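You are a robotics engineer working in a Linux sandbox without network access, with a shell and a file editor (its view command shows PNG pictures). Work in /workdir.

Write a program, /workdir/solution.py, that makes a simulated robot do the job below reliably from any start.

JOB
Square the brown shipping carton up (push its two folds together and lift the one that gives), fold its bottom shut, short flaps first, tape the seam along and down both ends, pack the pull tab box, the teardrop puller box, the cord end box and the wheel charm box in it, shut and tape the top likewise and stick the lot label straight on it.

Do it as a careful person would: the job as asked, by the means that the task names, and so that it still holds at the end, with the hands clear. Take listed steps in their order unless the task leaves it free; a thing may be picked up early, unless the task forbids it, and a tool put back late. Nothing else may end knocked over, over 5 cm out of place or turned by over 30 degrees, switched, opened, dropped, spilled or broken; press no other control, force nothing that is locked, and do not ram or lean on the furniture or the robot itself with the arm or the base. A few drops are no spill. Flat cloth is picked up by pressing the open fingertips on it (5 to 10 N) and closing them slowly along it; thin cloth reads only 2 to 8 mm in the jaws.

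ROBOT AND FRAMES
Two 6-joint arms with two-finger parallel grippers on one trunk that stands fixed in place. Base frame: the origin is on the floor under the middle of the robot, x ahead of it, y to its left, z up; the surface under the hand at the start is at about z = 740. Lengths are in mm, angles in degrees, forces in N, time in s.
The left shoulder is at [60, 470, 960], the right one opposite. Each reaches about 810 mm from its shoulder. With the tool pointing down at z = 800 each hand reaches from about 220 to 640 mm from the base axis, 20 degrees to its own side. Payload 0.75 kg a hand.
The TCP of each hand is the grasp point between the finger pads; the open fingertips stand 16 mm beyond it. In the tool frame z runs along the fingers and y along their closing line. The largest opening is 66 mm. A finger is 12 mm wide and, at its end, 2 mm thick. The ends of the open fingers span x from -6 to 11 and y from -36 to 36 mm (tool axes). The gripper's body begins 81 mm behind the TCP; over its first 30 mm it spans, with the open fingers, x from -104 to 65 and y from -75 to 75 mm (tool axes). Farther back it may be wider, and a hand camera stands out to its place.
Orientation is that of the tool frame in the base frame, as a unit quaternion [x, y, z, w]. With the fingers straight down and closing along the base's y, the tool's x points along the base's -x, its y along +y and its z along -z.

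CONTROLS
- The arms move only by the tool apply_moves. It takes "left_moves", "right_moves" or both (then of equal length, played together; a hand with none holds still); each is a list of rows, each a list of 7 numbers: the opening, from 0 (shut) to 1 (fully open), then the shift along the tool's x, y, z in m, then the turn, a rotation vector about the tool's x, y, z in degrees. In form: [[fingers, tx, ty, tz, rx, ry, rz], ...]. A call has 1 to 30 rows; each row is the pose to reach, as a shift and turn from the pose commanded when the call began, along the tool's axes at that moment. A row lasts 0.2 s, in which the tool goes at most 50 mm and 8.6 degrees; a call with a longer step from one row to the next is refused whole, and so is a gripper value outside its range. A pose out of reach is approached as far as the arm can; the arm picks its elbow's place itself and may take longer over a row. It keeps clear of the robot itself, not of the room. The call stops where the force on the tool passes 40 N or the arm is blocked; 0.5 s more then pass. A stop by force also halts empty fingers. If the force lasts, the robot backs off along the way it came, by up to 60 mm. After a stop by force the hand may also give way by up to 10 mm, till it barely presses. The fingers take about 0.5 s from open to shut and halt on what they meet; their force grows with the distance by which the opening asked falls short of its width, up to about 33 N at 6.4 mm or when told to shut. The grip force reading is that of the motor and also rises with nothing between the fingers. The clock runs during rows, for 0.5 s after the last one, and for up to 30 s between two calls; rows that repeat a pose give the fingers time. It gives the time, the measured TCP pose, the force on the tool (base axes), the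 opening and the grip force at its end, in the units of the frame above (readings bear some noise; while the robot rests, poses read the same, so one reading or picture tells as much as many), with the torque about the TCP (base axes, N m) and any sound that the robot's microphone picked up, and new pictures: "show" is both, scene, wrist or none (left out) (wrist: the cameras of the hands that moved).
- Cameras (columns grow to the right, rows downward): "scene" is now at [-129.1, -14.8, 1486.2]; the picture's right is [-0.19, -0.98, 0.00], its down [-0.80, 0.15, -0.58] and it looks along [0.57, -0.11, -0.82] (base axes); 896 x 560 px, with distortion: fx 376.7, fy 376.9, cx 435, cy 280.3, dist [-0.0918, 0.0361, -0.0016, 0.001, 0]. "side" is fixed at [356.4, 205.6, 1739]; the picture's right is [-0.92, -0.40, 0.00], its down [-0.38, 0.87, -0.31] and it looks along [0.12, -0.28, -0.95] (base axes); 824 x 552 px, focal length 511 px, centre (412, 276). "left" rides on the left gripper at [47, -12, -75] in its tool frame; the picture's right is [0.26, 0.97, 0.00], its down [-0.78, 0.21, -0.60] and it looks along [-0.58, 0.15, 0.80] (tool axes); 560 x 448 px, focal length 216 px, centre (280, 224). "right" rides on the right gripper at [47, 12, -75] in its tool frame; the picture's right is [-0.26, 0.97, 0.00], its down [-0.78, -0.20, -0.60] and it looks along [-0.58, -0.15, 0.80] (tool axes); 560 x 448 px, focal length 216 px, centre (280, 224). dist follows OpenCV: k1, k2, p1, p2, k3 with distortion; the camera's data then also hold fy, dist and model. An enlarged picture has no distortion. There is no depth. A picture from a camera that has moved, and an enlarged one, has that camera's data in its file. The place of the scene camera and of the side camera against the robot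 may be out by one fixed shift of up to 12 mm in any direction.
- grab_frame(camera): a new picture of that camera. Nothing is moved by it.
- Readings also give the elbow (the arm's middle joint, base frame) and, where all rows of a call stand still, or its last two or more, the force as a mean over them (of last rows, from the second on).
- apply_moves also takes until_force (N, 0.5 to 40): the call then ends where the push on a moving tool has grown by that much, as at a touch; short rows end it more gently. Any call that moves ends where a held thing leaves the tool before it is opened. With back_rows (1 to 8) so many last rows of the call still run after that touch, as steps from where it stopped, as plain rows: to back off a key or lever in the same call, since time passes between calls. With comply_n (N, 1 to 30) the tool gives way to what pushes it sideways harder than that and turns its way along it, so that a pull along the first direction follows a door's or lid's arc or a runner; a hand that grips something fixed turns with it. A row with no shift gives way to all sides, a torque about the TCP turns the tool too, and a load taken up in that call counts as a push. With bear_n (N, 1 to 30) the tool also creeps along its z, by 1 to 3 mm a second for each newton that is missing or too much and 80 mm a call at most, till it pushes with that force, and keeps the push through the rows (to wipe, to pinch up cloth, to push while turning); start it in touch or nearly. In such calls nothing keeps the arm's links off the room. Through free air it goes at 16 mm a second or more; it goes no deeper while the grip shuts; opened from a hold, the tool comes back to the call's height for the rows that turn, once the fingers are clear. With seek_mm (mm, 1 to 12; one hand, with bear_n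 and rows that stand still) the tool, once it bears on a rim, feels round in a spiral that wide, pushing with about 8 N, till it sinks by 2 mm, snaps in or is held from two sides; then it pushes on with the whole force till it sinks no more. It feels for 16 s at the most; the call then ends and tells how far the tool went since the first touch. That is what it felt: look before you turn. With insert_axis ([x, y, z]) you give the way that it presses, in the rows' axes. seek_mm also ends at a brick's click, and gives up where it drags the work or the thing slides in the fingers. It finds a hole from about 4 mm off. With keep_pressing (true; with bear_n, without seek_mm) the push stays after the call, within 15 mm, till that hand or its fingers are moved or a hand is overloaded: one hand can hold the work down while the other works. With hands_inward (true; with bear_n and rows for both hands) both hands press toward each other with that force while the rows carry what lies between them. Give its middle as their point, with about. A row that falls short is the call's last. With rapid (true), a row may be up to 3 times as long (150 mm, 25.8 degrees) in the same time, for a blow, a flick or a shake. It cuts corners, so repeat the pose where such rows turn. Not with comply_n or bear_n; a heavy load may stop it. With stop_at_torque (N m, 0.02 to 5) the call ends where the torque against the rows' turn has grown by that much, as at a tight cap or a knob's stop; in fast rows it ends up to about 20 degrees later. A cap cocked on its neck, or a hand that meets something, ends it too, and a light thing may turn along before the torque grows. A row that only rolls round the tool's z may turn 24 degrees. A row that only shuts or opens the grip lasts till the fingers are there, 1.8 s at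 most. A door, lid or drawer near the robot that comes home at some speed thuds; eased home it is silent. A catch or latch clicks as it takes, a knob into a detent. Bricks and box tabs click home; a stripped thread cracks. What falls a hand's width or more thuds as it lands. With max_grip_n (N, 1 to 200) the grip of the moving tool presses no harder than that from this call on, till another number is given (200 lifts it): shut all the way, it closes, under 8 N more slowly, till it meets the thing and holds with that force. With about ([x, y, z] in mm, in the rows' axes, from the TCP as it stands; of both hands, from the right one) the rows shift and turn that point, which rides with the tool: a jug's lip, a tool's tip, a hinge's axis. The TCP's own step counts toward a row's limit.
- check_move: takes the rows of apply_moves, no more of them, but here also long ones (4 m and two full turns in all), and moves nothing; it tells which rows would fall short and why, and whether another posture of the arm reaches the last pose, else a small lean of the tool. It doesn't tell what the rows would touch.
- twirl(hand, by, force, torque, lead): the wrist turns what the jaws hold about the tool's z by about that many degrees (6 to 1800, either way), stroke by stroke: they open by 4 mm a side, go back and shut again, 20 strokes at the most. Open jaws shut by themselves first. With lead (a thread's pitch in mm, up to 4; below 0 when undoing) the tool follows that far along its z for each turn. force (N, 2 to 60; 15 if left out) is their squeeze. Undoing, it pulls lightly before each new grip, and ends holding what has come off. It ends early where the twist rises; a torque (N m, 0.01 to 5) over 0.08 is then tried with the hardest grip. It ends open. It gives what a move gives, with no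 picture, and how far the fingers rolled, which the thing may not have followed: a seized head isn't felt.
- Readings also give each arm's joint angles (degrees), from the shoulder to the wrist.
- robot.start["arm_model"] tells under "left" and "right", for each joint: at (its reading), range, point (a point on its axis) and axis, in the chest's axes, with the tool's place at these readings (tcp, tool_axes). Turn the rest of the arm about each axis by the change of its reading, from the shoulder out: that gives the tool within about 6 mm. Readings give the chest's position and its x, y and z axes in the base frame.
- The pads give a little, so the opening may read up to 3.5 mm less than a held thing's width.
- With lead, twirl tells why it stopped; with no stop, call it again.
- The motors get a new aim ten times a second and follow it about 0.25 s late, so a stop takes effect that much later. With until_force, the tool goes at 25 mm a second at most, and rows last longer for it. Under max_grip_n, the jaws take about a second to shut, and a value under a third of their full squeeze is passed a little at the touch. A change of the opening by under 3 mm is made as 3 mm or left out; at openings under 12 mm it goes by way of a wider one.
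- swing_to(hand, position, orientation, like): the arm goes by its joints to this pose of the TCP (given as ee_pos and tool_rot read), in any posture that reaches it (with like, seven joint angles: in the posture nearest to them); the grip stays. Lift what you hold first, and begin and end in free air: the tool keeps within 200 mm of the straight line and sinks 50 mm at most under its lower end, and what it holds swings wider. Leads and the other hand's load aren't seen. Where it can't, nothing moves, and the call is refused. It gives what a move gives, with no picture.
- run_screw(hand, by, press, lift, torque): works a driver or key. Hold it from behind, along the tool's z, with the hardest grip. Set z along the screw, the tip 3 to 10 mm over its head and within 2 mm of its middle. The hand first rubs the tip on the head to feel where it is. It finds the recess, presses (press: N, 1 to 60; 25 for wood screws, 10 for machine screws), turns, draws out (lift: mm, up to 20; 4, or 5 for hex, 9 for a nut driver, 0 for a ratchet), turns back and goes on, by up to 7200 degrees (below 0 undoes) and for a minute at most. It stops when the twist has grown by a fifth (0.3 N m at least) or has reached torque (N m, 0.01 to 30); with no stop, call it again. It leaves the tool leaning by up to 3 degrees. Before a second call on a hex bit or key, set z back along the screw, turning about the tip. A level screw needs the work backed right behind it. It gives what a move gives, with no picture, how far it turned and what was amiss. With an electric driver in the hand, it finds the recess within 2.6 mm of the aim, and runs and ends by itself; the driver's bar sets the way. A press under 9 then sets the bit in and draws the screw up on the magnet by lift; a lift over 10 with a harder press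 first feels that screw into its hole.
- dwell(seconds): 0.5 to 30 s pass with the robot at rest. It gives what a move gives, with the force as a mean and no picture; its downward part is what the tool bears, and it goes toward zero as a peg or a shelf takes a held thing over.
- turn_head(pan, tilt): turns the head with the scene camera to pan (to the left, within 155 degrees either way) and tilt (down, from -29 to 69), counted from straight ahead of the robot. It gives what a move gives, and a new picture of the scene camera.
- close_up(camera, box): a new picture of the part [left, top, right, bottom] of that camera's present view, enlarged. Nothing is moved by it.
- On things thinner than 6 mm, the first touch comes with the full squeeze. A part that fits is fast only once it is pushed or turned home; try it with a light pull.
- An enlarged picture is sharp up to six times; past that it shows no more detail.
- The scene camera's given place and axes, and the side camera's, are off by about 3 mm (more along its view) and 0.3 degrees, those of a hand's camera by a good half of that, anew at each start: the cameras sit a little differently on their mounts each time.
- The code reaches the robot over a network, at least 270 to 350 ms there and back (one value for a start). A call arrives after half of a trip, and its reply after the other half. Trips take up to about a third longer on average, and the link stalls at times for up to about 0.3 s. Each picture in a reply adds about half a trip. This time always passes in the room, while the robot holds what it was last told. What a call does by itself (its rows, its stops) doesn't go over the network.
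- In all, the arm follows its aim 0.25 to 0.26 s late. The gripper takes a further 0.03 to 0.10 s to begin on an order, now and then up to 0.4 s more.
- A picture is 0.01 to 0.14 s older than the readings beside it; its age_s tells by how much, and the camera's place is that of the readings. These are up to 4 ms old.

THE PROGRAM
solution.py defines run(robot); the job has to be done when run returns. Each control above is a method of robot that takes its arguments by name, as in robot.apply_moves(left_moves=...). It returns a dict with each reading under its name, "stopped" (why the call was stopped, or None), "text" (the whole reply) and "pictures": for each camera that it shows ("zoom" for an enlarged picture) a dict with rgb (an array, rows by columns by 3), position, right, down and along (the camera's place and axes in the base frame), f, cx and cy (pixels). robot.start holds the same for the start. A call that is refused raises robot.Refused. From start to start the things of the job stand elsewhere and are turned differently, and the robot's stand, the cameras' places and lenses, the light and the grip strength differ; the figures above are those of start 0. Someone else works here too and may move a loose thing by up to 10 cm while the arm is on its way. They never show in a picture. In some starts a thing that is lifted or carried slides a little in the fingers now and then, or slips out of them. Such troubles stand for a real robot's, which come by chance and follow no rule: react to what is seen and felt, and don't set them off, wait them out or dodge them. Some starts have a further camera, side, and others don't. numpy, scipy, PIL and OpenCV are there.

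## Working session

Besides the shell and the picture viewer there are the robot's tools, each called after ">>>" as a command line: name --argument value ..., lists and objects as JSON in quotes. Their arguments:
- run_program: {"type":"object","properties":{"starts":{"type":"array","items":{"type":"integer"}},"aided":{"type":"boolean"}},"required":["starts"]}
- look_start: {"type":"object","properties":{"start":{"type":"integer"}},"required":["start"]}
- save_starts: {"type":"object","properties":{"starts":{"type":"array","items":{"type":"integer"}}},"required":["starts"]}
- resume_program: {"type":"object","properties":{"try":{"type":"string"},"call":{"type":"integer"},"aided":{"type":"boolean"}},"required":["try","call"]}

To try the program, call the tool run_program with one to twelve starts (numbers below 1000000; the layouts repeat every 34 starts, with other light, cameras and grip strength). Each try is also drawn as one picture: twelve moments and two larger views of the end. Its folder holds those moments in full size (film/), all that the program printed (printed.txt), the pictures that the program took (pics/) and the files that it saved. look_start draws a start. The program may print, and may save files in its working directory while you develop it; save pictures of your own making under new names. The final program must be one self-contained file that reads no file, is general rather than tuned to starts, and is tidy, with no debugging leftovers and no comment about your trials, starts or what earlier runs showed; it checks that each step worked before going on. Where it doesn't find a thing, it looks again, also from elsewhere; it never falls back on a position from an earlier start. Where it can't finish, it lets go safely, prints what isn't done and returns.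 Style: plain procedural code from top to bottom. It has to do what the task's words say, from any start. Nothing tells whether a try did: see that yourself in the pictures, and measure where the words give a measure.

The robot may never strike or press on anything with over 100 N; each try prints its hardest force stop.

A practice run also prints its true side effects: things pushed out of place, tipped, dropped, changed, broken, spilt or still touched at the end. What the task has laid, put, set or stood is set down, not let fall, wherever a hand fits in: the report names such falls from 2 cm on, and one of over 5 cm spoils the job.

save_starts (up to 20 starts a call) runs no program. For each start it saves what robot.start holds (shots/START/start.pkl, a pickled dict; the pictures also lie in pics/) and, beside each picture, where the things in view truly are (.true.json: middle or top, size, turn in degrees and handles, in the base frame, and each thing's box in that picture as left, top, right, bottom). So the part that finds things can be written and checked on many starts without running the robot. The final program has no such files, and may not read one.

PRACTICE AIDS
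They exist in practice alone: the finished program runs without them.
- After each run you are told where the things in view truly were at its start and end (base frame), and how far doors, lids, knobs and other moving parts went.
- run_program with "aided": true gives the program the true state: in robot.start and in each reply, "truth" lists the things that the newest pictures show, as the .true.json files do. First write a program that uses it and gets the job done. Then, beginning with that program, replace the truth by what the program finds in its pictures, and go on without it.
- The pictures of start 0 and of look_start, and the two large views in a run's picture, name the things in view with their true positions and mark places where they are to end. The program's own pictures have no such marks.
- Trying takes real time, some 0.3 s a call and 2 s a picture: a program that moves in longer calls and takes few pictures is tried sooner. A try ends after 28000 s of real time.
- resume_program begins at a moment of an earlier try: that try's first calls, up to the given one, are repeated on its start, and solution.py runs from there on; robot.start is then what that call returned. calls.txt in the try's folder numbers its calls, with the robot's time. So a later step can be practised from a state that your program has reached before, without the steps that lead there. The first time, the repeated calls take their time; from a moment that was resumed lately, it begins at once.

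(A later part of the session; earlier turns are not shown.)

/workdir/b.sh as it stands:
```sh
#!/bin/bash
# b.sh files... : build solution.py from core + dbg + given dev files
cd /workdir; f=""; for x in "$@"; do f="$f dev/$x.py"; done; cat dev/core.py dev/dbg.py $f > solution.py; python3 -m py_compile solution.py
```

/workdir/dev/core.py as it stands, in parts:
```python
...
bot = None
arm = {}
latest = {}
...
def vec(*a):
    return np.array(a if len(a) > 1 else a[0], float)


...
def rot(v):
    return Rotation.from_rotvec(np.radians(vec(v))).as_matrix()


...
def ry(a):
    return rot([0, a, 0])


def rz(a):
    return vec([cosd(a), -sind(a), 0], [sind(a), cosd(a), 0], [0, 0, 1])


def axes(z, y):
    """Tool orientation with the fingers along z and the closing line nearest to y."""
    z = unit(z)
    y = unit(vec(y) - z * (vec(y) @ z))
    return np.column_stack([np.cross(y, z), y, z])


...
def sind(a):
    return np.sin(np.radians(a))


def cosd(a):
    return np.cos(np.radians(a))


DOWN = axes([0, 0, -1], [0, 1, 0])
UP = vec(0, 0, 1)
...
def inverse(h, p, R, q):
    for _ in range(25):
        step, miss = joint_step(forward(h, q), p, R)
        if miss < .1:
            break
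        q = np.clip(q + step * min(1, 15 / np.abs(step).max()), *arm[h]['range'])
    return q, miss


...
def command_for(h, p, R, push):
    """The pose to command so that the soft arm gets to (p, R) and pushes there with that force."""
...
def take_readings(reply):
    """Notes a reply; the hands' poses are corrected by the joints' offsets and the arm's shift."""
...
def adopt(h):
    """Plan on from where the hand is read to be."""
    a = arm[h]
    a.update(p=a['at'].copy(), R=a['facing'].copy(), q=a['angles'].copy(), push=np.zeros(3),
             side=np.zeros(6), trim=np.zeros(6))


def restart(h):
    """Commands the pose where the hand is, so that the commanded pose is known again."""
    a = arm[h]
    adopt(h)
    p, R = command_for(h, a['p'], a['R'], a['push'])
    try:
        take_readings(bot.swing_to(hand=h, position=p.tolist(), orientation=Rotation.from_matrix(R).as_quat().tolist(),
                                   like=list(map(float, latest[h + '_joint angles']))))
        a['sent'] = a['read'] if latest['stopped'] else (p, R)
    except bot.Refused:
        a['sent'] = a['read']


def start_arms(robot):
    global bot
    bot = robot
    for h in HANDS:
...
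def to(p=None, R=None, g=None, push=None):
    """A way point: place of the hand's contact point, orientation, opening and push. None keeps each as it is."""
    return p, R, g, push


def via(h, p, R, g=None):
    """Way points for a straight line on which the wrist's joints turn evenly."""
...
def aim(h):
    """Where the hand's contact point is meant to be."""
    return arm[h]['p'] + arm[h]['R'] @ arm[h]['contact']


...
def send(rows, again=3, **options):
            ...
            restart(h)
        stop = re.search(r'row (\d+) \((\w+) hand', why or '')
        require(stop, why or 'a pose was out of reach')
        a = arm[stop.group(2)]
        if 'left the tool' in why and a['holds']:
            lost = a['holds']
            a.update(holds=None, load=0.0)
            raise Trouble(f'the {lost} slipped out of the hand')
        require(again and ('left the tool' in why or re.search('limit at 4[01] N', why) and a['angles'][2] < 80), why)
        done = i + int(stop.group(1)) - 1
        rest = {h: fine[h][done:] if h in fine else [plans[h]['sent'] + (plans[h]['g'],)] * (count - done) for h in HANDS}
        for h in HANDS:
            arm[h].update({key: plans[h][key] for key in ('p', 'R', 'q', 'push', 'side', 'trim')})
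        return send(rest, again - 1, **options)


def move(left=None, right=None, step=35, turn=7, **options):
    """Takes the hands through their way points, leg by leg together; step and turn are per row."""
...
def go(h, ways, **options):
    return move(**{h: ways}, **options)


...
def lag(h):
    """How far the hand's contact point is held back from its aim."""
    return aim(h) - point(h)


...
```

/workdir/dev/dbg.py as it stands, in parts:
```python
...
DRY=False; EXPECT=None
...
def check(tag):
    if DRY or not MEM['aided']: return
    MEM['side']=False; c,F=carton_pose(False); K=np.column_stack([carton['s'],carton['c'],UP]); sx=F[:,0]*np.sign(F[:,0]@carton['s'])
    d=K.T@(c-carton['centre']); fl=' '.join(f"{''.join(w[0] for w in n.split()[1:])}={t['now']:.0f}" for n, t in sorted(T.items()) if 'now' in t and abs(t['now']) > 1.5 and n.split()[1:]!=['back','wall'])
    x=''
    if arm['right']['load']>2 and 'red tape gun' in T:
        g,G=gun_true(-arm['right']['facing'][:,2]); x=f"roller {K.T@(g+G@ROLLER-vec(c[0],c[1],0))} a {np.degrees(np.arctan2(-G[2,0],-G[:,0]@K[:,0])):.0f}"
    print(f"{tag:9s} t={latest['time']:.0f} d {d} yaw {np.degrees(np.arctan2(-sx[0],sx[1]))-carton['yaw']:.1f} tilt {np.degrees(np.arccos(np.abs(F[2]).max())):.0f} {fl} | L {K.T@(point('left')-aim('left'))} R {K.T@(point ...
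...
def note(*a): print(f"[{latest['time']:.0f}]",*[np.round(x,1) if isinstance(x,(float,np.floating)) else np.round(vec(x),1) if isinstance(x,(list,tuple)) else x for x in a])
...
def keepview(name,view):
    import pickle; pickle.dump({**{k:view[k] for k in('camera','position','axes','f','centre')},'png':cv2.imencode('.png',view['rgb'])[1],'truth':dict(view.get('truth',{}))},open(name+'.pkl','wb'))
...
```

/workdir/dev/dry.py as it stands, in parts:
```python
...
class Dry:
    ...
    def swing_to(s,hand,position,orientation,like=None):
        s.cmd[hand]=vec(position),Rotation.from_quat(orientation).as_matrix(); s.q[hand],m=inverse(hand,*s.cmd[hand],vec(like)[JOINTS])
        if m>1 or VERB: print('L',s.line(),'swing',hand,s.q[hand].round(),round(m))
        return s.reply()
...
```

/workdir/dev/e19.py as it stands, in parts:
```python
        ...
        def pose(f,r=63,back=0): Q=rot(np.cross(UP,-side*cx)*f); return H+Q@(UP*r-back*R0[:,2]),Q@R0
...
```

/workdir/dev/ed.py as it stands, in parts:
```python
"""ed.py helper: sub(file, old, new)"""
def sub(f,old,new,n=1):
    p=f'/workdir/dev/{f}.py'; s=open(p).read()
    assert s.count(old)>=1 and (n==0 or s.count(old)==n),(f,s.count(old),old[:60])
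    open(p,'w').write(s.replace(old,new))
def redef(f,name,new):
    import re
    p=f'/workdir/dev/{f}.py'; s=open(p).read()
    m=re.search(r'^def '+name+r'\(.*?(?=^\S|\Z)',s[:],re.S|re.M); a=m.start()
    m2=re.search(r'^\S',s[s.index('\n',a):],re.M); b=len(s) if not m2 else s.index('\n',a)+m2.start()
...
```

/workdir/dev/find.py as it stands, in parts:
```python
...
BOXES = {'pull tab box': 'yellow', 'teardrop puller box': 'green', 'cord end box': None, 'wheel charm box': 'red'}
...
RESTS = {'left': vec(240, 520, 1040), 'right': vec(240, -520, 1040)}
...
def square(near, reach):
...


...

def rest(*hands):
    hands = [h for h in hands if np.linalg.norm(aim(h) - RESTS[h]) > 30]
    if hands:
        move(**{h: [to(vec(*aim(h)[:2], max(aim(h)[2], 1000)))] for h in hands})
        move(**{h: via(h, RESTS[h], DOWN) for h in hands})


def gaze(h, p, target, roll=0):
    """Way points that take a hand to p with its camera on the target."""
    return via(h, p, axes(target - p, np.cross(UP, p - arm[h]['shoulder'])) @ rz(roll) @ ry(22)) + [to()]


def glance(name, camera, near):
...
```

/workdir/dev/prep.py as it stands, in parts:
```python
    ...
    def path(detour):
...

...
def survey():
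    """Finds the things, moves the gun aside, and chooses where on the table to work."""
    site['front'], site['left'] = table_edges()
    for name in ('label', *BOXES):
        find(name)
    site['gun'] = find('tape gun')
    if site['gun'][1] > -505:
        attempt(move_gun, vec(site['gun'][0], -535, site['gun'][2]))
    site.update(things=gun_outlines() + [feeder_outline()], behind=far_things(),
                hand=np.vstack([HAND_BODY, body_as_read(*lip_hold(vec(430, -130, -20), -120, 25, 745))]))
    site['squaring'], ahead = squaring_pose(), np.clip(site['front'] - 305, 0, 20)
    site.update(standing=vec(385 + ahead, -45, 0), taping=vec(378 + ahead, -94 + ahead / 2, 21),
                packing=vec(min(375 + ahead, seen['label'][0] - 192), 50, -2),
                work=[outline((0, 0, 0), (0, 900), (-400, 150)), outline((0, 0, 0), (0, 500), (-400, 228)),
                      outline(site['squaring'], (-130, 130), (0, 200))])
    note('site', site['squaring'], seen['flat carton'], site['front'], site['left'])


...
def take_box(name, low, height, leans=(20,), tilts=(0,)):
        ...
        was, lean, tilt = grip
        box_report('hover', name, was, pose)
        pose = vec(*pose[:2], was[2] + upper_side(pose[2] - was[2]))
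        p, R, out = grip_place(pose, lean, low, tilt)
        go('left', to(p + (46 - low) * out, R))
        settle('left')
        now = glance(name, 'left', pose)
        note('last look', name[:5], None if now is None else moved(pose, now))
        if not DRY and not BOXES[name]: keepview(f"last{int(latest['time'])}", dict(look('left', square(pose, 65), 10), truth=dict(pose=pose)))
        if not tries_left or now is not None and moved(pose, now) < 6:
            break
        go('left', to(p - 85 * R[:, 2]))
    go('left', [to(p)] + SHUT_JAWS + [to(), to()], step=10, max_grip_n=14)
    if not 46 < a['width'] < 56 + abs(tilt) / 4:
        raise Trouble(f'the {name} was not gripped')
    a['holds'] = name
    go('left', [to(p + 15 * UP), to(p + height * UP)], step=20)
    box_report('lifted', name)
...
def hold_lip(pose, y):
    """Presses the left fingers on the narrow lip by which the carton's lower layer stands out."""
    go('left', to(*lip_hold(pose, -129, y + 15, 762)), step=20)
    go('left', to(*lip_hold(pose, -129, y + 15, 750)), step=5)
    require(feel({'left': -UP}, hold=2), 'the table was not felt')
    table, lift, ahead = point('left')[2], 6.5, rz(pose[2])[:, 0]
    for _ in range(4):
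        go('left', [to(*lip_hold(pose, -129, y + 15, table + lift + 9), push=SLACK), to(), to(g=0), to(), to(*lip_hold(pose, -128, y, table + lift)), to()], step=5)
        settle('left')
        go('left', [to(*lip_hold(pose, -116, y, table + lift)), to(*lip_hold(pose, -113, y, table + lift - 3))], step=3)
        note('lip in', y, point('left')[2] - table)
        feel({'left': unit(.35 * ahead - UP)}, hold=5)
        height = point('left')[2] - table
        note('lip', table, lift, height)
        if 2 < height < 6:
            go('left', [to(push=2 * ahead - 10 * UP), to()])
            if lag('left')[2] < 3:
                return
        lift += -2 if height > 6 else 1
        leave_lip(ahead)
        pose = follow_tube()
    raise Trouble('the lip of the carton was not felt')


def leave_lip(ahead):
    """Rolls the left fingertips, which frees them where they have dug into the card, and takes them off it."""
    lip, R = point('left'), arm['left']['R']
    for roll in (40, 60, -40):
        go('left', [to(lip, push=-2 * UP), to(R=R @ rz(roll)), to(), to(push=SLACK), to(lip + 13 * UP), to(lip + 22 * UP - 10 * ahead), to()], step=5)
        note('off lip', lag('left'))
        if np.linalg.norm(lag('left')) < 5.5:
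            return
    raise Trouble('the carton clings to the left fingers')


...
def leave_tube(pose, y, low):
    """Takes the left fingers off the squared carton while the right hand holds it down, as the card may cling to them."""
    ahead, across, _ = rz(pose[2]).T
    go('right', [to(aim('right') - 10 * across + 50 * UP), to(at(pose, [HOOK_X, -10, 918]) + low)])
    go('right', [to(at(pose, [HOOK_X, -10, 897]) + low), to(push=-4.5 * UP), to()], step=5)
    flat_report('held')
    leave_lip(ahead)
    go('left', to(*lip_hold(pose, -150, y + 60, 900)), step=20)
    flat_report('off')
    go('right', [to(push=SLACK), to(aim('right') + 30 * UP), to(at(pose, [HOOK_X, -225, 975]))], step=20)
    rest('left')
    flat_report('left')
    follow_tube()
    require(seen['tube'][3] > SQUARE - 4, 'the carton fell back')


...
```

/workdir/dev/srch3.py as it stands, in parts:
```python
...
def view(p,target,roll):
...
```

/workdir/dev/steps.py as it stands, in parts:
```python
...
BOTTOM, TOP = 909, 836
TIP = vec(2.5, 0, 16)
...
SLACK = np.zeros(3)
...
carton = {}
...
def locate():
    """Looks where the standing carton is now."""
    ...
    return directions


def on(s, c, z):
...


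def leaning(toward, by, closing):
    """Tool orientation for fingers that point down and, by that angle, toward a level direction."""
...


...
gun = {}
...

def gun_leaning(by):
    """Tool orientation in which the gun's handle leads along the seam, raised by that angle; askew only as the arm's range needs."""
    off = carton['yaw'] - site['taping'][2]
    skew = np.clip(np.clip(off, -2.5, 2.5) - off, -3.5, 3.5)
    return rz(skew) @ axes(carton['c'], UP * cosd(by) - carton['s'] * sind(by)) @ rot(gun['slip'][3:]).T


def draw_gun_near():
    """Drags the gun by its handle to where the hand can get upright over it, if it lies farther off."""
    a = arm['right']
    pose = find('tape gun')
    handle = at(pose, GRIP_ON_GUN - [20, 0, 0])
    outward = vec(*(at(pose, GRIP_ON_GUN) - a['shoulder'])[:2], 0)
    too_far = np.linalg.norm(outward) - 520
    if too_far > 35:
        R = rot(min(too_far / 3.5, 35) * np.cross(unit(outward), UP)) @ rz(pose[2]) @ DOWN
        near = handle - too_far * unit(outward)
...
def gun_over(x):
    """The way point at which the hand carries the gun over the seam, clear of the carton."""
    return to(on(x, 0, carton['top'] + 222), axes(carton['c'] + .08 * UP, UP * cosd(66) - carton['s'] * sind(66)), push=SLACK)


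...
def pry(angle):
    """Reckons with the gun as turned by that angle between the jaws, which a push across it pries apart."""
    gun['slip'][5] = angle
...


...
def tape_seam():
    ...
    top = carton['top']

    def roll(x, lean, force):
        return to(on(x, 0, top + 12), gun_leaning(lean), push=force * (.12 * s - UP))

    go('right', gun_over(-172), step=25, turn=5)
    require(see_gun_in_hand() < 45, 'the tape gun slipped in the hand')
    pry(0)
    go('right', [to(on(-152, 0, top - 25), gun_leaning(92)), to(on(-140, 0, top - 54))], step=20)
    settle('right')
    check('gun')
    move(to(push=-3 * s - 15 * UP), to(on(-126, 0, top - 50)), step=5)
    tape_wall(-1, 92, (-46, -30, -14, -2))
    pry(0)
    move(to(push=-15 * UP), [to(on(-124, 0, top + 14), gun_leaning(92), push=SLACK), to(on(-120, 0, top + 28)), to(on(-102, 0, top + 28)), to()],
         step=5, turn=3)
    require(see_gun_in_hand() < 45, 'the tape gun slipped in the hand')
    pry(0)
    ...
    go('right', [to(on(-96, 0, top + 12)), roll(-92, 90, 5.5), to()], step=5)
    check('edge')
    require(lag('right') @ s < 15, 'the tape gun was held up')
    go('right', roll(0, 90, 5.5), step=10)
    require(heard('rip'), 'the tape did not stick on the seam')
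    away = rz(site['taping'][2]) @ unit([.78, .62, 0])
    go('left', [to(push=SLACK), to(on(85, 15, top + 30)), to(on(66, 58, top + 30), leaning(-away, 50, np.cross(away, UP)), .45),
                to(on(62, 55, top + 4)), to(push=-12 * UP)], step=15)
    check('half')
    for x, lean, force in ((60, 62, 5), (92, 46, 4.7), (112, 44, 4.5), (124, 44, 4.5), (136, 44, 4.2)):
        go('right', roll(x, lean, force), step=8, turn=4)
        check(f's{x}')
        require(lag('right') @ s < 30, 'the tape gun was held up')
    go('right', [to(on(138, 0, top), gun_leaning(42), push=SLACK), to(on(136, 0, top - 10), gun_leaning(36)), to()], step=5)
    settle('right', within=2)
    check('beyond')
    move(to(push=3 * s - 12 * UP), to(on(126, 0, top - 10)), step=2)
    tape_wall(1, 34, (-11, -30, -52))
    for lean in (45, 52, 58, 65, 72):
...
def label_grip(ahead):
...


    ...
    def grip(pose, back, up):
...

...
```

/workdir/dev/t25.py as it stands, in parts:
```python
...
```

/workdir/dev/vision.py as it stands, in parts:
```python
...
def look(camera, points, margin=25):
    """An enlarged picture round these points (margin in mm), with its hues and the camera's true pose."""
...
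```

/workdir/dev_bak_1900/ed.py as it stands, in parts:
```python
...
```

```bash
cd /workdir && sed -n 380,700p dev/steps.py; cat dev/t26.py
```

```text
    for x, lean, force in ((60, 62, 5), (92, 46, 4.7), (112, 44, 4.5), (124, 44, 4.5), (136, 44, 4.2)):
        go('right', roll(x, lean, force), step=8, turn=4)
        check(f's{x}')
        require(lag('right') @ s < 30, 'the tape gun was held up')
    go('right', [to(on(138, 0, top), gun_leaning(42), push=SLACK), to(on(136, 0, top - 10), gun_leaning(36)), to()], step=5)
    settle('right', within=2)
    check('beyond')
    move(to(push=3 * s - 12 * UP), to(on(126, 0, top - 10)), step=2)
    tape_wall(1, 34, (-11, -30, -52))
    for lean in (45, 52, 58, 65, 72):
        go('right', [to(R=gun_leaning(lean)), to()], turn=3)
        if heard('snap'):
            break
    pry(0)
    move(to(push=-12 * UP), [to(on(126, 0, top - 52), gun_leaning(lean), push=SLACK), to(on(150, 0, top - 35), gun_leaning(65)),
                            to(on(150, -10, top + 50), gun_leaning(75))], step=15, turn=4)
    go('left', [to(push=SLACK), to(aim('left') + 40 * UP + 30 * away), to(on(200, 150, top + 100))])
    check('taped')


def tape_up(home):
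    """Tapes the shut carton where both arms reach, sets the gun down at home and looks at the seam."""
    locate()
    off = carton['pose'] - site['taping']
    astray = np.linalg.norm(off[:2]) > 18 or abs(off[2]) > 6
    if astray or not arm['left']['push'].any() or np.linalg.norm(aim('left') - on(75, 0, carton['top'])) > 30:
        let_go(['left'])
        rest(*HANDS)
        if astray:
            shift_carton(site['taping'])
            rest('right')
        hold_shut()
    take_gun()
    tape_seam()
    put_gun_down(home)
    rest(*HANDS)
    locate()
    if not DRY: snap('scene', f"taped{carton['top']}", on(0, 0, carton['top']), 400)
    require(taped_share(carton['top']) > .95, 'the tape does not cover the seam')
    require(ends_taped(), 'the tape does not go down both ends')


def taped_share(top):
    """The share of a seam at that height that shows tape."""
    if DRY: return 1
    seam = vec([on(x, y, top) for x in range(-104, 105, 4) for y in (-8, 8)])
    view = look('scene', seam)
    note('seam', 100 * sample(view, hue(view, 'orange'), seam).mean())
    return sample(view, hue(view, 'orange'), seam).mean()


def ends_taped():
    """Looks with both hands' cameras whether the tape, browner than the card beside it, goes down the end walls."""
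    top, browner = carton['top'], []
    move(*[gaze(h, on(end * 235, -10, top + 85), on(end * 114, 0, top - 25)) for h, end in zip(HANDS, (1, -1))])
    for h, end in zip(HANDS, (1, -1)):
        if DRY: browner = [1]; continue
        view = look(h, vec([on(end * 114, y, top - z) for y in (-70, 70) for z in (0, 90)]), 10)
        view['truth'] = dict(pose=carton['pose'], top=top, end=end)  # dbg
        keepview(f'end{top}{h[0]}{int(latest["time"])}', view)
        for z in range(12, 37, 6):
            lane, beside = (sample(view, view['warm'] + view['red'], [on(end * 113, y + middle, top - z) for y in range(-10, 11, 2)])
                            for middle in (0, 46))
            browner.append(np.median(lane) - np.median(beside))
    note('ends', 100 * vec(browner))
    rest(*HANDS)
    return min(browner) > .12


# ---------------------------------------------------------------- carrying the carton

def clasp(pose, z, roll, gap=0, squeeze=0):
    """Way points at which the open fingertips of both hands point at the carton's end walls."""
    s, c = stand_at(pose)
    lean = 90 - 12 * cosd(roll)
    return [to(on(end * (HALF_LENGTH + gap), 0, z), rot(-s * roll) @ leaning(-end * s, lean, -end * c), 1, -end * squeeze * s)
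            for end in (1, -1)]


def both(legs, **options):
    return move(*map(list, zip(*legs)), **options)


def take_carton(z, roll, squeeze):
    """Clasps the carton by its end walls; that also turns it back if it stands turned farther than the left wrist goes."""
    locate()
    pose = vec(*carton['pose'][:2], min(carton['pose'][2], 22))
    for h in HANDS:
        arm[h]['contact'] = TIP
    move(*[via(h, *way[:3]) for h, way in zip(HANDS, clasp(pose, 970, roll, 50))])
    both([clasp(pose, z + 30, roll, 25), clasp(pose, z, roll, 14)])
    settle(*HANDS, within=2, tries=2)
    both([clasp(pose, z, roll, 1)] + [clasp(pose, z, roll, 1, squeeze)] * 2, step=6)
    check('clasped')
    return pose


def leave_carton(pose, z, roll, squeeze):
    both([clasp(pose, z - 4, roll, 1, squeeze)] * 2, step=5)
    check('down')
    both([clasp(pose, z - 2, roll, 1), clasp(pose, z + 2, roll, 15)], step=6)
    both([clasp(pose, z + 40, roll, 30), clasp(pose, 980, roll, 50)])


def turn_over(goal):
    """Lifts the carton between both hands, rolls it half a turn and sets it down at the goal."""
    start = take_carton(838, -15, 5)
    both([clasp(start, 885, -15, 1, 5)] + [clasp(between(start, goal, f), 900, -15, 1, 5) for f in (1 / 3, 2 / 3, 1)], step=15, turn=4)
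    check('lifted')
    both([clasp(goal, 900, roll, 1, 5) for roll in (30, 75, 120, 165)], turn=6)
    check('rolled')
    both([clasp(goal, 825, 165, 1, 5)], step=12)
    leave_carton(goal, 811, 165, 5)
    rest(*HANDS)
    locate()
    require(taped_share(BOTTOM) < .5, 'the carton was not turned over')
    carton.update(top=TOP, bent={})
    locate()


def shift_carton(goal):
    """Carries the standing carton to the goal, barely off the table."""
    z, roll = (821, 160) if carton['top'] == TOP else (838, -15)
    start = take_carton(z, roll, 7)
    both([clasp(between(start, goal, f), z + 8, roll, 1, 7) for f in (0, 1 / 3, 2 / 3, 1)], step=12, turn=3)
    leave_carton(goal, z, roll, 7)
    locate()


# ---------------------------------------------------------------- packing and labelling

# For each box in turn: its place along the seam, the level that it stands on, and the tilt that keeps the hand off the flaps.
PACKING = (70, 748, 22), (0, 744, 0), (70, 782, 22), (0, 778, 0)


def in_carton(name):
    """Looks into the carton with the left hand's camera for a box."""
    arm['left']['contact'] = TIP
    go('left', to(vec(*aim('left')[:2], max(aim('left')[2], 955))))
    go('left', via('left', on(25, -45, 965), rz(carton['yaw']) @ ry(-20) @ DOWN, 1) + [to()])
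    inside = at(carton['pose'], block((-72, 72), (-107, 107), (TABLE + 8, TOP)))
    view = look('left', inside, 0)
    keepview('packed' + name[0], view)
    if BOXES[name]:
        return (hue(view, BOXES[name]) & cover(view, [inside])).sum() > 600 * (view['f'] / 280) ** 2
    return any(spot_rectangle(view, (90, 52), z, carton['pose'], 80, range(0, 180, 4)) is not None for z in (816, 780))


def pack_box(name, s, floor, tilt):
    if name not in seen and in_carton(name):
        return
    park_box(name)
    take_box(name, 20, 195)
    del seen[name]
    locate()
    place = shifted(carton['pose'], 0, s)
    put_box(place, floor, 955, 20, 20, tilt)
    box_report('packed', name, place)
    require(in_carton(name), f'the {name} is not in the carton')


def label_grip(ahead):
    return axes(ahead * cosd(24) - UP * sind(24), -UP)


def take_label():
    """Pinches the label's free end and peels it off the feeder."""
    def grip(pose, back, up):
        return at(pose, [-51 - back, 0, LABEL_LEVEL + up]), label_grip(rz(pose[2])[:, 0])

    arm['left']['contact'] = PAD
    pose = hover('label', 'left', lambda pose: grip(pose, 76, 70), .6)
    go('left', to(*grip(pose, 41, 10)))
    settle('left')
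    for back in (1, 4, 7):
        go('left', to(*grip(pose, back, 0)), step=8)
        settle('left')
        go('left', SHUT_JAWS)
        note('label grip', arm['left']['width'])
        if arm['left']['width'] < .9:
            break
        go('left', [to(g=.35), to(), to()])
    else:
        raise Trouble('the label was not gripped')
    arm['left']['holds'] = 'label'
    go('left', [to(*grip(pose, back + more, up)) for more, up in ((0, 10), (15, 25), (30, 50), (50, 90), (50, 120))], step=6)
    label_report('peeled')


def label_in_hand(plane):
    """Looks how the label, which droops in two bends, has slipped in the left fingers: its shift and turn in their plane."""
    def thirds(slip):
        ends = np.cumsum([vec(-6, 0, 0)] + [38 * ry(droop)[:, 0] for droop in (0, slip[3], slip[3] + slip[4])], axis=0)
        return [at(slip, [end + [0, y, 0] for end in ends[i:i + 2] for y in (-38, 38)]) @ plane.T + point('left') for i in range(3)]

    guess = vec(4, 0, 0, 14, 5)
    if DRY: return guess[:3]
    view = look('scene', np.vstack(thirds(guess)), 45)
    bright = np.percentile(view['light'][cover(view, thirds(guess))], 80)
    white = ~hue(view, 'card') & (view['light'] > .75 * bright)
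    require(white[cover(view, thirds(guess))].mean() > .2, 'the label is not in the hand')
    view['light'] = np.minimum(view['light'], .55 * bright)
    slip, share = outline_pose(view, white, thirds, guess, [15, 15, 15, 3, 3])
    noteview('hanging', view, white, thirds(slip), slip, share)
    return (slip if share > .5 else guess)[:3]


def dab(x, stay=False):
    """Presses the right fingertips on the label, there along the seam."""
    go('right', [to(on(x, 32, TOP + 14)), to(on(x, 32, TOP + 1)), to(push=-5 * UP), to()]
       + [to(push=SLACK), to(on(x, 32, TOP + 14))] * (not stay), step=7)


def lay_label():
    """Lays the label along the far flap, free end first, and dabs it down."""
    s, c = locate()
    a, plane = arm['left'], rz(carton['yaw'] - 90) @ ry(24)
    arm['right']['contact'] = TIP
    move(via('left', on(40, -48, TOP + 92), label_grip(-s)), via('right', on(-130, 10, TOP + 110), leaning(s, 35, -c), .7))
    settle('left')
    label_report('aloft')
    slip = label_in_hand(plane)
    a['contact'] = PAD + a['R'].T @ plane @ [*slip[:2], 0]
    go('left', to(on(36, 32, TOP + 90), rot(-slip[2] * plane[:, 2]) @ a['R']), step=15, turn=4)
    settle('left')
    go('left', [to(on(x, 32, TOP + z)) for x, z in ((32, 72), (34, 60), (38, 45), (42, 30), (45, 18), (47, 12), (47, 12))], step=5)
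    label_report('laid')
    go('right', to(on(-48, 32, TOP + 40)))
    dab(-46)
    dab(-20, stay=True)
    a['holds'] = None
    go('left', [to(aim('left') + 4 * UP, g=.2), to(), to(), to(aim('left') + 40 * s + 8 * UP)], step=5)
    go('left', to(on(200, 80, TOP + 100)))
    go('right', [to(push=SLACK), to(aim('right') + 14 * UP)], step=7)


def label_on_carton():
    """The label's turn against the seam, or None if it is not on the carton."""
    rest(*HANDS)
    locate()
    if DRY: return 0 if 'label' not in seen else None
    place = shifted(carton['pose'], 32, 0) + [0, 0, 90]
    found = spot_rectangle(look('scene', square(place, 110), 50), (114, 76), TOP, place, 36, place[2] + np.arange(-32, 33, 4))
    note('label', place, found)
    return None if found is None else found[2] - place[2]


def label_carton():
    """Moves the carton where the feeder leaves room, sticks the label on it and presses that down all along."""
    if label_on_carton() is None:
        if apart(outline(carton['pose'], (-78, 78), (-114, 114)), outline(seen['label'], (-200, -50), (-72, 0))) < 0:
            shift_carton(vec(site['taping'][0], min(seen['label'][1] - 198, -110), 6))
            rest('right')
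        take_label()
        lay_label()
        if DRY: del seen['label']
        places = 3, 26, 48
    else:
        arm['right']['contact'] = TIP
        go('right', via('right', on(-46, 32, TOP + 70), leaning(carton['s'], 35, -carton['c']), .7))
        places = -46, -20, 3, 26, 48
    for x in places:
        dab(x)
    label_report('stuck')
    turn = label_on_carton()
    require(turn is not None, 'the label is not on the carton')
    require(abs(turn) < 6, 'the label is not straight')


# ---------------------------------------------------------------- the job

def let_go(hands):
    """Sets down what these hands hold, ends their pushing, and draws them back and up."""
    for h in hands:
        a = arm[h]
        for _ in range(5):
            try:
                if a['holds'] == 'tape gun':
                    put_gun_down(seen['tape gun'])
                elif a['holds']:
                    feel({h: -UP}, reach=250)
                break
            except (Trouble, bot.Refused) as trouble:
                print(f'Setting down was held up, as {trouble}.')
        a.update(holds=None, load=0.0)
    for _ in range(3):
        ways = {}
        for h in hands:
            a = arm[h]
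            back = aim(h) - 45 * a['R'][:, 2] + 10 * UP
            opening = min(1, a['width'] / 66 + .2) if a['width'] > .5 else None
            ways[h] = [to(push=SLACK), to(), to(g=opening), to(), to(), to(back), to(vec(*back[:2], max(back[2], 1000)))]
            if aim(h)[2] > 1000:
                ways[h] = ways[h][:5]
        try:
            move(**ways, step=20, max_grip_n=200)
            break
        except (Trouble, bot.Refused) as trouble:
            print(f'The hands were held up, as {trouble}.')
    for h in hands:
        restart(h)


def attempt(step, *arguments, hands=HANDS, tries=3):
    """Runs a step; where it goes wrong, these hands let go and it is run again."""
    for left in reversed(range(tries)):
        try:
            return step(*arguments)
        except (Trouble, bot.Refused) as trouble:
            if not left:
                raise
            print(f'Trying again, as {trouble}.')
            let_go(hands)
exec(open('/workdir/dev/t25.py').read().split("if __name__")[0])
def spot_print(view, near, dbg=None):
    light = overhead(view, view['light'], near, TABLE + BOX_HEIGHT, 70, .5)
    paper = cv2.morphologyEx(light, cv2.MORPH_CLOSE, np.ones((9, 9)))
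    count, parts, sizes, _ = cv2.connectedComponentsWithStats((light < .72 * paper).astype(np.uint8))
    letters = ((sizes[:, 2:4].max(1) < 60) & (sizes[:, 2:4].min(1) > 1))[parts]
    blob = morph(letters, cv2.MORPH_CLOSE, 23)
    if dbg is not None: dbg.append(np.dstack([light,light,np.where(blob,255,light)]).clip(0,255).astype(np.uint8))
    out=[]
    for line in outlines(blob):
        centre, sides, yaw = cv2.minAreaRect(np.float32(line / 2 - 70))
        out.append(np.round([*centre,upper_side(yaw+90*(sides[0]<sides[1])),max(sides),min(sides)],1).tolist())
    return out
fs=sorted(glob.glob('/workdir/runs/099*/last*.pkl'))[::2]; ims=[]
for f in fs:
    v,t=load(f); print(f[-22:],spot_print(v,t['pose'],ims)[:2])
ims=[cv2.resize(i,(200,200)) for i in ims]
while len(ims)%8: ims.append(ims[0]*0)
Image.fromarray(np.vstack([np.hstack(ims[i:i+8]) for i in range(0,len(ims),8)])).save('/workdir/v/a.png')
```

```bash
cd /workdir && cat dev/win3.py && python3 dev/win3.py 2>&1 | head -50; cat dev/dry.py; cat dev/t25.py | head -20
```

```text
import sys,pickle,numpy as np
exec(open('/workdir/dev/win.py').read().split("if __name__")[0])
def test(pose,top,lam):
    d=D2(st); d.on=False; d.Q={h:[] for h in HANDS}
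    for h in HANDS: restart(h)
    carton.clear(); stand_at(vec(pose)); carton.update(top=top,bent={}); gun['slip']=vec(0,0,0,0,lam,0); site['taping']=vec(pose)
    G['see_gun_in_hand']=lambda:0
    rest(*HANDS); arm['right'].update(contact=MIDDLE,holds='tape gun'); seen['tape gun']=vec(450,-535,0)
    go('right',via('right',*gun_raised(seen['tape gun'],1,60)[:2])); go('right',gun_aloft()); G['hold_shut']()
    d.on=True; G['tape_seam']()
    L,R=vec(d.Q['left']),vec(d.Q['right'])
    return L[:,8].min(),R[:,8].min(),R[:,8].max(),np.abs(R[:,9]).max(),np.abs(R[:,11]).max(),R[:,10].min()
from multiprocessing import Pool
def row(a):
    lam,top,yaw,y=a
    return f'{lam:.0f} {top} {yaw} {y} '+' | '.join(f"{x}: "+' '.join(f'{v:3.0f}' for v in test((x,y,yaw),top,lam)) for x in (365,378,391))
with Pool(2) as P:
    for r in P.map(row,[(lam,836,yaw,y) for lam in (-10,-2) for yaw in (15,18,21,24) for y in (-106,-94,-82)]): print(r)
-10 836 15 -106 365:  46  63 152 156 114  58 | 378:  39  63 150 158 114  57 | 391:  36  62 148 160 114  56
-10 836 15 -94 365:  50  58 150 154 116  59 | 378:  44  57 148 156 116  58 | 391:  36  57 146 158 116  57
-10 836 15 -82 365:  54  52 149 151 119  60 | 378:  48  51 147 154 119  59 | 391:  41  51 145 156 119  57
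-10 836 18 -106 365:  54  69 151 163 110  56 | 378:  48  69 149 165 110  55 | 391:  41  68 146 166 110  55
-10 836 18 -94 365:  57  64 149 160 113  57 | 378:  52  64 147 162 112  56 | 391:  46  63 145 164 112  55
-10 836 18 -82 365:  60  59 148 158 115  57 | 378:  56  59 146 160 115  56 | 391:  50  58 144 162 115  55
-10 836 21 -106 365:  60  75 149 169 107  54 | 378:  55  74 147 171 106  54 | 391:  50  74 145 172 106  53
-10 836 21 -94 365:  63  70 148 166 109  55 | 378:  59  70 146 168 109  54 | 391:  54  69 143 170 108  53
-10 836 21 -82 365:  66  65 147 164 111  55 | 378:  62  65 144 166 111  54 | 391:  57  64 142 167 111  54
-10 836 24 -106 365:  65  80 148 175 103  53 | 378:  61  79 145 175 103  53 | 391:  56  79 143 175 103  52
-10 836 24 -94 365:  68  76 146 172 105  53 | 378:  64  75 144 174 105  53 | 391:  60  75 143 175 105  52
-10 836 24 -82 365:  71  71 145 170 108  54 | 378:  67  71 143 172 107  53 | 391:  63  71 142 173 107  52
-2 836 15 -106 365:  46  54 152 154 123  58 | 378:  39  54 150 157 123  57 | 391:  36  53 148 159 123  56
-2 836 15 -94 365:  50  48 151 152 126  59 | 378:  44  47 149 154 126  58 | 391:  36  46 147 156 126  56
-2 836 15 -82 365:  54  40 149 149 130  59 | 378:  48  39 147 151 130  58 | 391:  41  38 145 153 130  57
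-2 836 18 -106 365:  54  61 151 162 119  56 | 378:  48  61 149 164 119  55 | 391:  41  60 147 165 119  54
-2 836 18 -94 365:  57  56 150 159 122  56 | 378:  52  55 148 161 122  55 | 391:  46  55 145 163 122  54
-2 836 18 -82 365:  60  49 148 156 125  57 | 378:  56  49 146 158 125  56 | 391:  50  48 144 160 125  55
-2 836 21 -106 365:  60  68 150 168 116  54 | 378:  55  67 148 170 115  53 | 391:  50  67 145 172 115  52
-2 836 21 -94 365:  63  63 148 166 118  54 | 378:  59  62 146 167 118  53 | 391:  54  62 144 169 118  52
-2 836 21 -82 365:  66  57 147 163 121  54 | 378:  62  57 145 165 121  54 | 391:  57  56 143 166 121  53
-2 836 24 -106 365:  65  73 148 175 112  52 | 378:  61  73 146 175 112  51 | 391:  56  73 144 175 112  51
-2 836 24 -94 365:  68  69 147 172 114  52 | 378:  64  69 145 174 114  52 | 391:  60  68 143 175 114  51
-2 836 24 -82 365:  71  64 146 169 117  53 | 378:  67  64 143 171 117  52 | 391:  63  63 142 173 116  51
"""dry.py [start]: plays solution.py on a kinematic stand-in; prints per-call joint margins where they are poor"""
import sys,pickle,builtins,traceback,numpy as np
G={'__name__':'sol'}; exec(compile(open('/workdir/solution.py').read(),'solution.py','exec'),G); globals().update({k:v for k,v in G.items() if k not in('print','__name__')})
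VERB='-v' in sys.argv
sys.path.insert(0,'/workdir/dev'); from sweep import cloud; CL=cloud(.5)[::3]
class Dry:
    class Refused(Exception): pass
    def __init__(s,st):
        s.start=st; s.q={h:vec(st[h+'_joint angles'])[JOINTS] for h in HANDS}; s.t=0; s.g={h:1 for h in HANDS}; s.cmd={}
        start_arms(s)
    def reply(s):
        r={'stopped':None,'text':'heard: rip','time':s.t,'chest position':s.start['chest position']}
        for h in HANDS:
            p,R=forward(h,s.q[h])[:2]
            r.update({h+'_ee_pos':p,h+'_tool_rot':Rotation.from_matrix(R).as_quat(),h+'_joint angles':np.insert(s.q[h],2,0),h+'_wrist_force':np.zeros(3),h+'_torque':np.zeros(3),h+'_gripper_width':max(66*s.g[h],51 if getattr(s,'grip',0)==14 and h=='left' else 21 if arm[h]['contact'] is G['MIDDLE'] else .3 if h=='left' else 3),h+'_gripper_force':0})
        return r
    def line(s): return ' '.join([f'{f.name}:{f.lineno}' for f in traceback.extract_stack() if f.filename=='solution.py' and f.lineno>OFFS and f.name not in('run','job','both')][-2:])
    def apply_moves(s,**k):
        s.grip=k.get('max_grip_n',getattr(s,'grip',0))
        for h in HANDS:
            if h+'_moves' not in k: continue
            p0,R0=s.cmd[h]; Q=[s.q[h]]; miss=0
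            for r in k[h+'_moves']:
                s.cmd[h]=p0+R0@vec(r[1:4])*1000,R0@rot(r[4:]); s.g[h]=r[0]; q,m=inverse(h,*s.cmd[h],Q[-1]); Q.append(q); miss=max(miss,m)
            Q=vec(Q); s.q[h]=Q[-1]; lo,hi=arm[h]['range']; mar=np.minimum(Q-lo,hi-Q).min(0); jump=np.abs(np.diff(Q,axis=0)).max()
            bad=[f'miss {miss:.0f}']*int(miss>1)+[f'elbow {Q[:,2].min():.0f}']*int(Q[:,2].min()<38)+[f'pitch {np.abs(Q[:,4]).min():.0f}']*int(np.abs(Q[:,4]).min()<13)+[f'j{mar.argmin()} margin {mar.min():.0f}']*int(mar.min()<5)+[f'jump {jump:.0f}']*int(jump>22)
            P=np.vstack([CL@(R0@rot(r[4:])).T+p0+R0@vec(r[1:4])*1000 for r in k[h+'_moves']]); P=P[P[:,2]<843]; bad+=[f'plate {P[:,0].min():.0f}'] if len(P) and P[:,0].min()<183 else []
            if arm[h]['holds']=='tape gun':
                zz=[-(R0@rot(r[4:]))[2,2] for r in k[h+'_moves'] if (p0+R0@vec(r[1:4])*1000)[2]>850]; bad+=[f'steep {max(zz):.2f}'] if zz and max(zz)>.52 else []
            bad+=[f"fore {np.abs(Q[:,3]).max():.0f}"]*int(np.abs(Q[:,3]).max()>166)
            if bad or VERB: print('L',s.line(),h[0],aim(h).round(),Q[-1].round(),*bad)
        s.t+=.2*len(r)+1; return s.reply()
    def swing_to(s,hand,position,orientation,like=None):
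        s.cmd[hand]=vec(position),Rotation.from_quat(orientation).as_matrix(); s.q[hand],m=inverse(hand,*s.cmd[hand],vec(like)[JOINTS])
        if m>1 or VERB: print('L',s.line(),'swing',hand,s.q[hand].round(),round(m))
        return s.reply()
    def dwell(s,seconds): return s.reply()
OFFS=open('/workdir/solution.py').read().split('# ---- end of aids')[0].count('\n')+1+(2 if 'STATES' in G else 0)
G['DRY']=True; G['print']=lambda *a:None
for n in ('snap','mark','others','angs','rep','note'): G[n]=lambda *a,**k:None
G['carton_pose']=lambda show=True:G['EXPECT']
def feel(ways,**k):
    for h in ways: G['move'](**{h:to(vec(*aim(h)[:2],744 if k.get('hold')==5 else 740))}); arm[h]['at']=arm[h]['p'].copy(); arm[h]['facing']=arm[h]['R']
    return True
G['feel']=feel; G['lag']=lambda h:np.zeros(3); G['require']=lambda *a:None
L=pickle.load(open('/workdir/dev/layouts.pkl','rb'))
if 'find' in G:
    G['find']=lambda name,hand=None:seen[name]
    G['glance']=lambda name,cam,near:near
    def sg(): gun['slip']=AS_GRIPPED+[0,0,0,0,4,0]; return 0
    G['see_gun_in_hand']=sg; G['look']=G['spot_rectangle']=G['keepview']=lambda *a:None
    G['see_carton']=lambda parts,spread,guess:vec(guess)
    G['in_carton']=lambda name:name in PACKED; PACKED=set(); sl=G['slide_box']
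    def slide(name): was=seen[name]; sl(name); print('SLIDE',name,was.round(),seen[name].round())
    G['slide_box']=slide
    G['far_things']=lambda:vec([(seen["label"][0]+45,y) for y in np.arange(-450,-140,20)+seen["label"][1]])
    def fr(tag,goal=None):
        if tag=='dragged': seen['flat carton']=goal
    G['flat_report']=fr
st=pickle.load(open('/workdir/shots/29/start.pkl','rb'))
for n in [int(a) for a in sys.argv[1:] if a.isdigit()] or [29]:
    print('== layout',n)
    if 'find' in G: carton.clear(); seen.clear(); seen.update({k:v.copy() for k,v in L[n].items() if k in THINGS}); G['table_edges']=lambda:L[n]['edges']
    try: G['run'](Dry(st))
    except Trouble as e: print('TROUBLE',e)
    if 'find' in G and VERB: print({k[:4]:v.round().tolist() for k,v in seen.items()})
import sys,glob,pickle
src=''.join(open(f'/workdir/dev/{n}.py').read() for n in ('core','vision','find')); exec(src)
from PIL import Image
def load(f):
    k=pickle.load(open(f,'rb')); v={x:k[x] for x in ('camera','position','axes')}
    return develop(v,dict(rgb=cv2.imdecode(k['png'],1),f=k['f'],cx=k['centre'][0],cy=k['centre'][1])),k['truth']
if __name__=='__main__':
  fs=sorted(glob.glob('/workdir/runs/099*/last*.pkl'))[::3][:20]; ims=[]
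  for f in fs:
    v,t=load(f); im=v['rgb'].copy()
    cv2.polylines(im,[project(v,at(t['pose'],[(-45,-26,774),(45,-26,774),(45,26,774),(-45,26,774)])).astype(np.int32)],True,(255,0,0),1)
    ims.append(cv2.resize(im,(320,256)))
  while len(ims)%5: ims.append(ims[0]*0)
  Image.fromarray(np.vstack([np.hstack(ims[i:i+5]) for i in range(0,len(ims),5)])).save('/workdir/v/a.png')
```

```bash
cd /workdir && cp -r dev dev_bak_2030 && cat > /tmp/p1.py <<'E'
import sys; sys.path.insert(0,'/workdir/dev')
from ed import *
redef('core','restart','''
def restart(h):
    """Commands the pose where the hand is, so that the commanded pose is known again."""
    a = arm[h]
    for _ in range(3):
        adopt(h)
        p, R = a['sent'] = command_for(h, a['p'], a['R'], a['push'])
        try:
            take_readings(bot.swing_to(hand=h, position=p.tolist(), orientation=Rotation.from_matrix(R).as_quat().tolist(),
                                       like=list(map(float, latest[h + '_joint angles']))))
        except bot.Refused:
            break
        if not latest['stopped']:
            return
    a['sent'] = a['read']
''')
sub('core',"np.abs(step).max()), *arm[h]['range'])","np.abs(step).max()), *arm[h]['range'] + arm[h]['offset'])")
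sub('core',"a['angles'][2] < 80","a['angles'][2] < 92")
redef('core','bear','')
redef('find','rest','''
def rest(*hands):
    """Takes these hands up and aside, out of the scene camera's view."""
    hands = [h for h in hands if np.linalg.norm(aim(h) - RESTS[h]) > 30]
    if hands:
        move(**{h: [to(vec(*aim(h)[:2], max(aim(h)[2], 1000)))] for h in hands})
        move(**{h: via(h, RESTS[h], DOWN) for h in hands})
    for h in hands:
        if np.linalg.norm(lag(h)) > 7:
            note('healed', h, lag(h))
            restart(h)
''')
sub('prep',"taping=vec(378 + ahead, -94 + ahead / 2, 21)","taping=vec(378 + ahead, -94 + ahead / 2, 20)")
sub('prep',"to(lip + 13 * UP), to(lip + 22 * UP - 10 * ahead), to()], step=5)","to(lip + 22 * UP), to()], step=5)")
sub('prep',"def leave_lip(ahead):","def leave_lip():")
sub('prep',"leave_lip(ahead)","leave_lip()",2)
sub('prep',"""    ahead, across, _ = rz(pose[2]).T
    go('right', [to(aim('right') - 10 * across""","""    across = rz(pose[2])[:, 1]
    go('right', [to(aim('right') - 10 * across""")
sub('prep',"""    ahead, across, _ = rz(pose[2]).T

    def sweep""","""    across = rz(pose[2])[:, 1]

    def sweep""")
sub('prep',"""        if not DRY and not BOXES[name]: keepview(f"last{int(latest['time'])}", dict(look('left', square(pose, 65), 10), truth=dict(pose=pose)))
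""","")
redef('steps','gun_leaning','''
def gun_leaning(by):
    """Tool orientation in which the gun's handle leads along the seam, raised by that angle."""
    return rz(gun['skew']) @ axes(carton['c'], UP * cosd(by) - carton['s'] * sind(by)) @ rot(gun['slip'][3:]).T


def skew_gun():
    """Sets the gun as little askew to the seam as the forearm's range allows at the carton's right end."""
    a = arm['right']
    for gun['skew'] in range(0, -6, -1):
        R = gun_leaning(92)
        q, _ = inverse('right', on(-150, 0, carton['top'] - 20) - R @ a['contact'], R, a['q'])
        if abs(q[3] - a['offset'][3]) < 170:
            break
    note('skew', gun['skew'], q[3], a['offset'][3])
''')
sub('steps',"""    return to(on(x, 0, carton['top'] + 222), axes(carton['c'] + .08 * UP, UP * cosd(66) - carton['s'] * sind(66)), push=SLACK)""",
"""    R = rz(-4 * (x < 0)) @ axes(carton['c'] + .08 * UP, UP * cosd(66) - carton['s'] * sind(66))
    return to(on(x, 0, carton['top'] + 222), R, push=SLACK)""")
sub('steps',"""    pry(0)
    go('right', [to(on(-152""","""    pry(0)
    skew_gun()
    go('right', [to(on(-152""")
sub('steps',"""    check('half')
""","""    check('half')
    gun['skew'] = np.clip(19 - carton['yaw'], 0, 3.5)
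""")
sub('steps',"""    s, c = locate()
    a, plane = arm['left'], rz(carton['yaw'] - 90) @ ry(24)
    arm['right']['contact'] = TIP
    move(via('left', on(40, -48, TOP + 92), label_grip(-s)), via('right', on(-130, 10, TOP + 110), leaning(s, 35, -c), .7))
""","""    go('left', via('left', on(60, -48, TOP + 160), label_grip(-carton['s'])))
    s, c = locate()
    a, plane = arm['left'], rz(carton['yaw'] - 90) @ ry(24)
    arm['right']['contact'] = TIP
    move(to(on(40, -48, TOP + 92), label_grip(-s)), via('right', on(-130, 10, TOP + 110), leaning(s, 35, -c), .7))
""")
sub('steps',"""for more, up in ((0, 10), (15, 25), (30, 50), (50, 90), (50, 120))], step=6)
""","""for more, up in ((0, 10), (15, 25), (30, 50), (50, 90), (50, 120))], step=6)
    go('left', to(*grip(pose, back + 50, 175)), step=15)
""")
E
python3 /tmp/p1.py && ./b.sh vision find steps prep m2 && python3 dev/dry.py 3 22 2>&1 | tail -40
```

```text
== layout 3
L attempt:1679 stand_carton_up:2176 r [462. -45. 988.] [ 39.  33.  57.  24.  70. -56.] jump 27
L tape_up:1403 tape_seam:1348 r [ 426. -226.  782.] [  37.   17.  145. -163.   81.   -3.] fore 166
L label_carton:1626 lay_label:1586 l [312. -54. 996.] [ 61.  15. 104. 129.  10. -42.] pitch 10
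L label_carton:1626 lay_label:1590 l [319. -73. 928.] [ 62.  26. 103. 154.  18. -68.] pitch 10
== layout 22
L tape_up:1403 tape_seam:1348 r [ 426. -226.  782.] [  37.   17.  145. -163.   81.   -3.] fore 166
L label_carton:1626 lay_label:1586 l [312. -54. 996.] [ 61.  15. 105. 129.  10. -42.] pitch 10
L label_carton:1626 lay_label:1590 l [319. -73. 928.] [ 62.  26. 103. 154.  18. -68.] pitch 10
```

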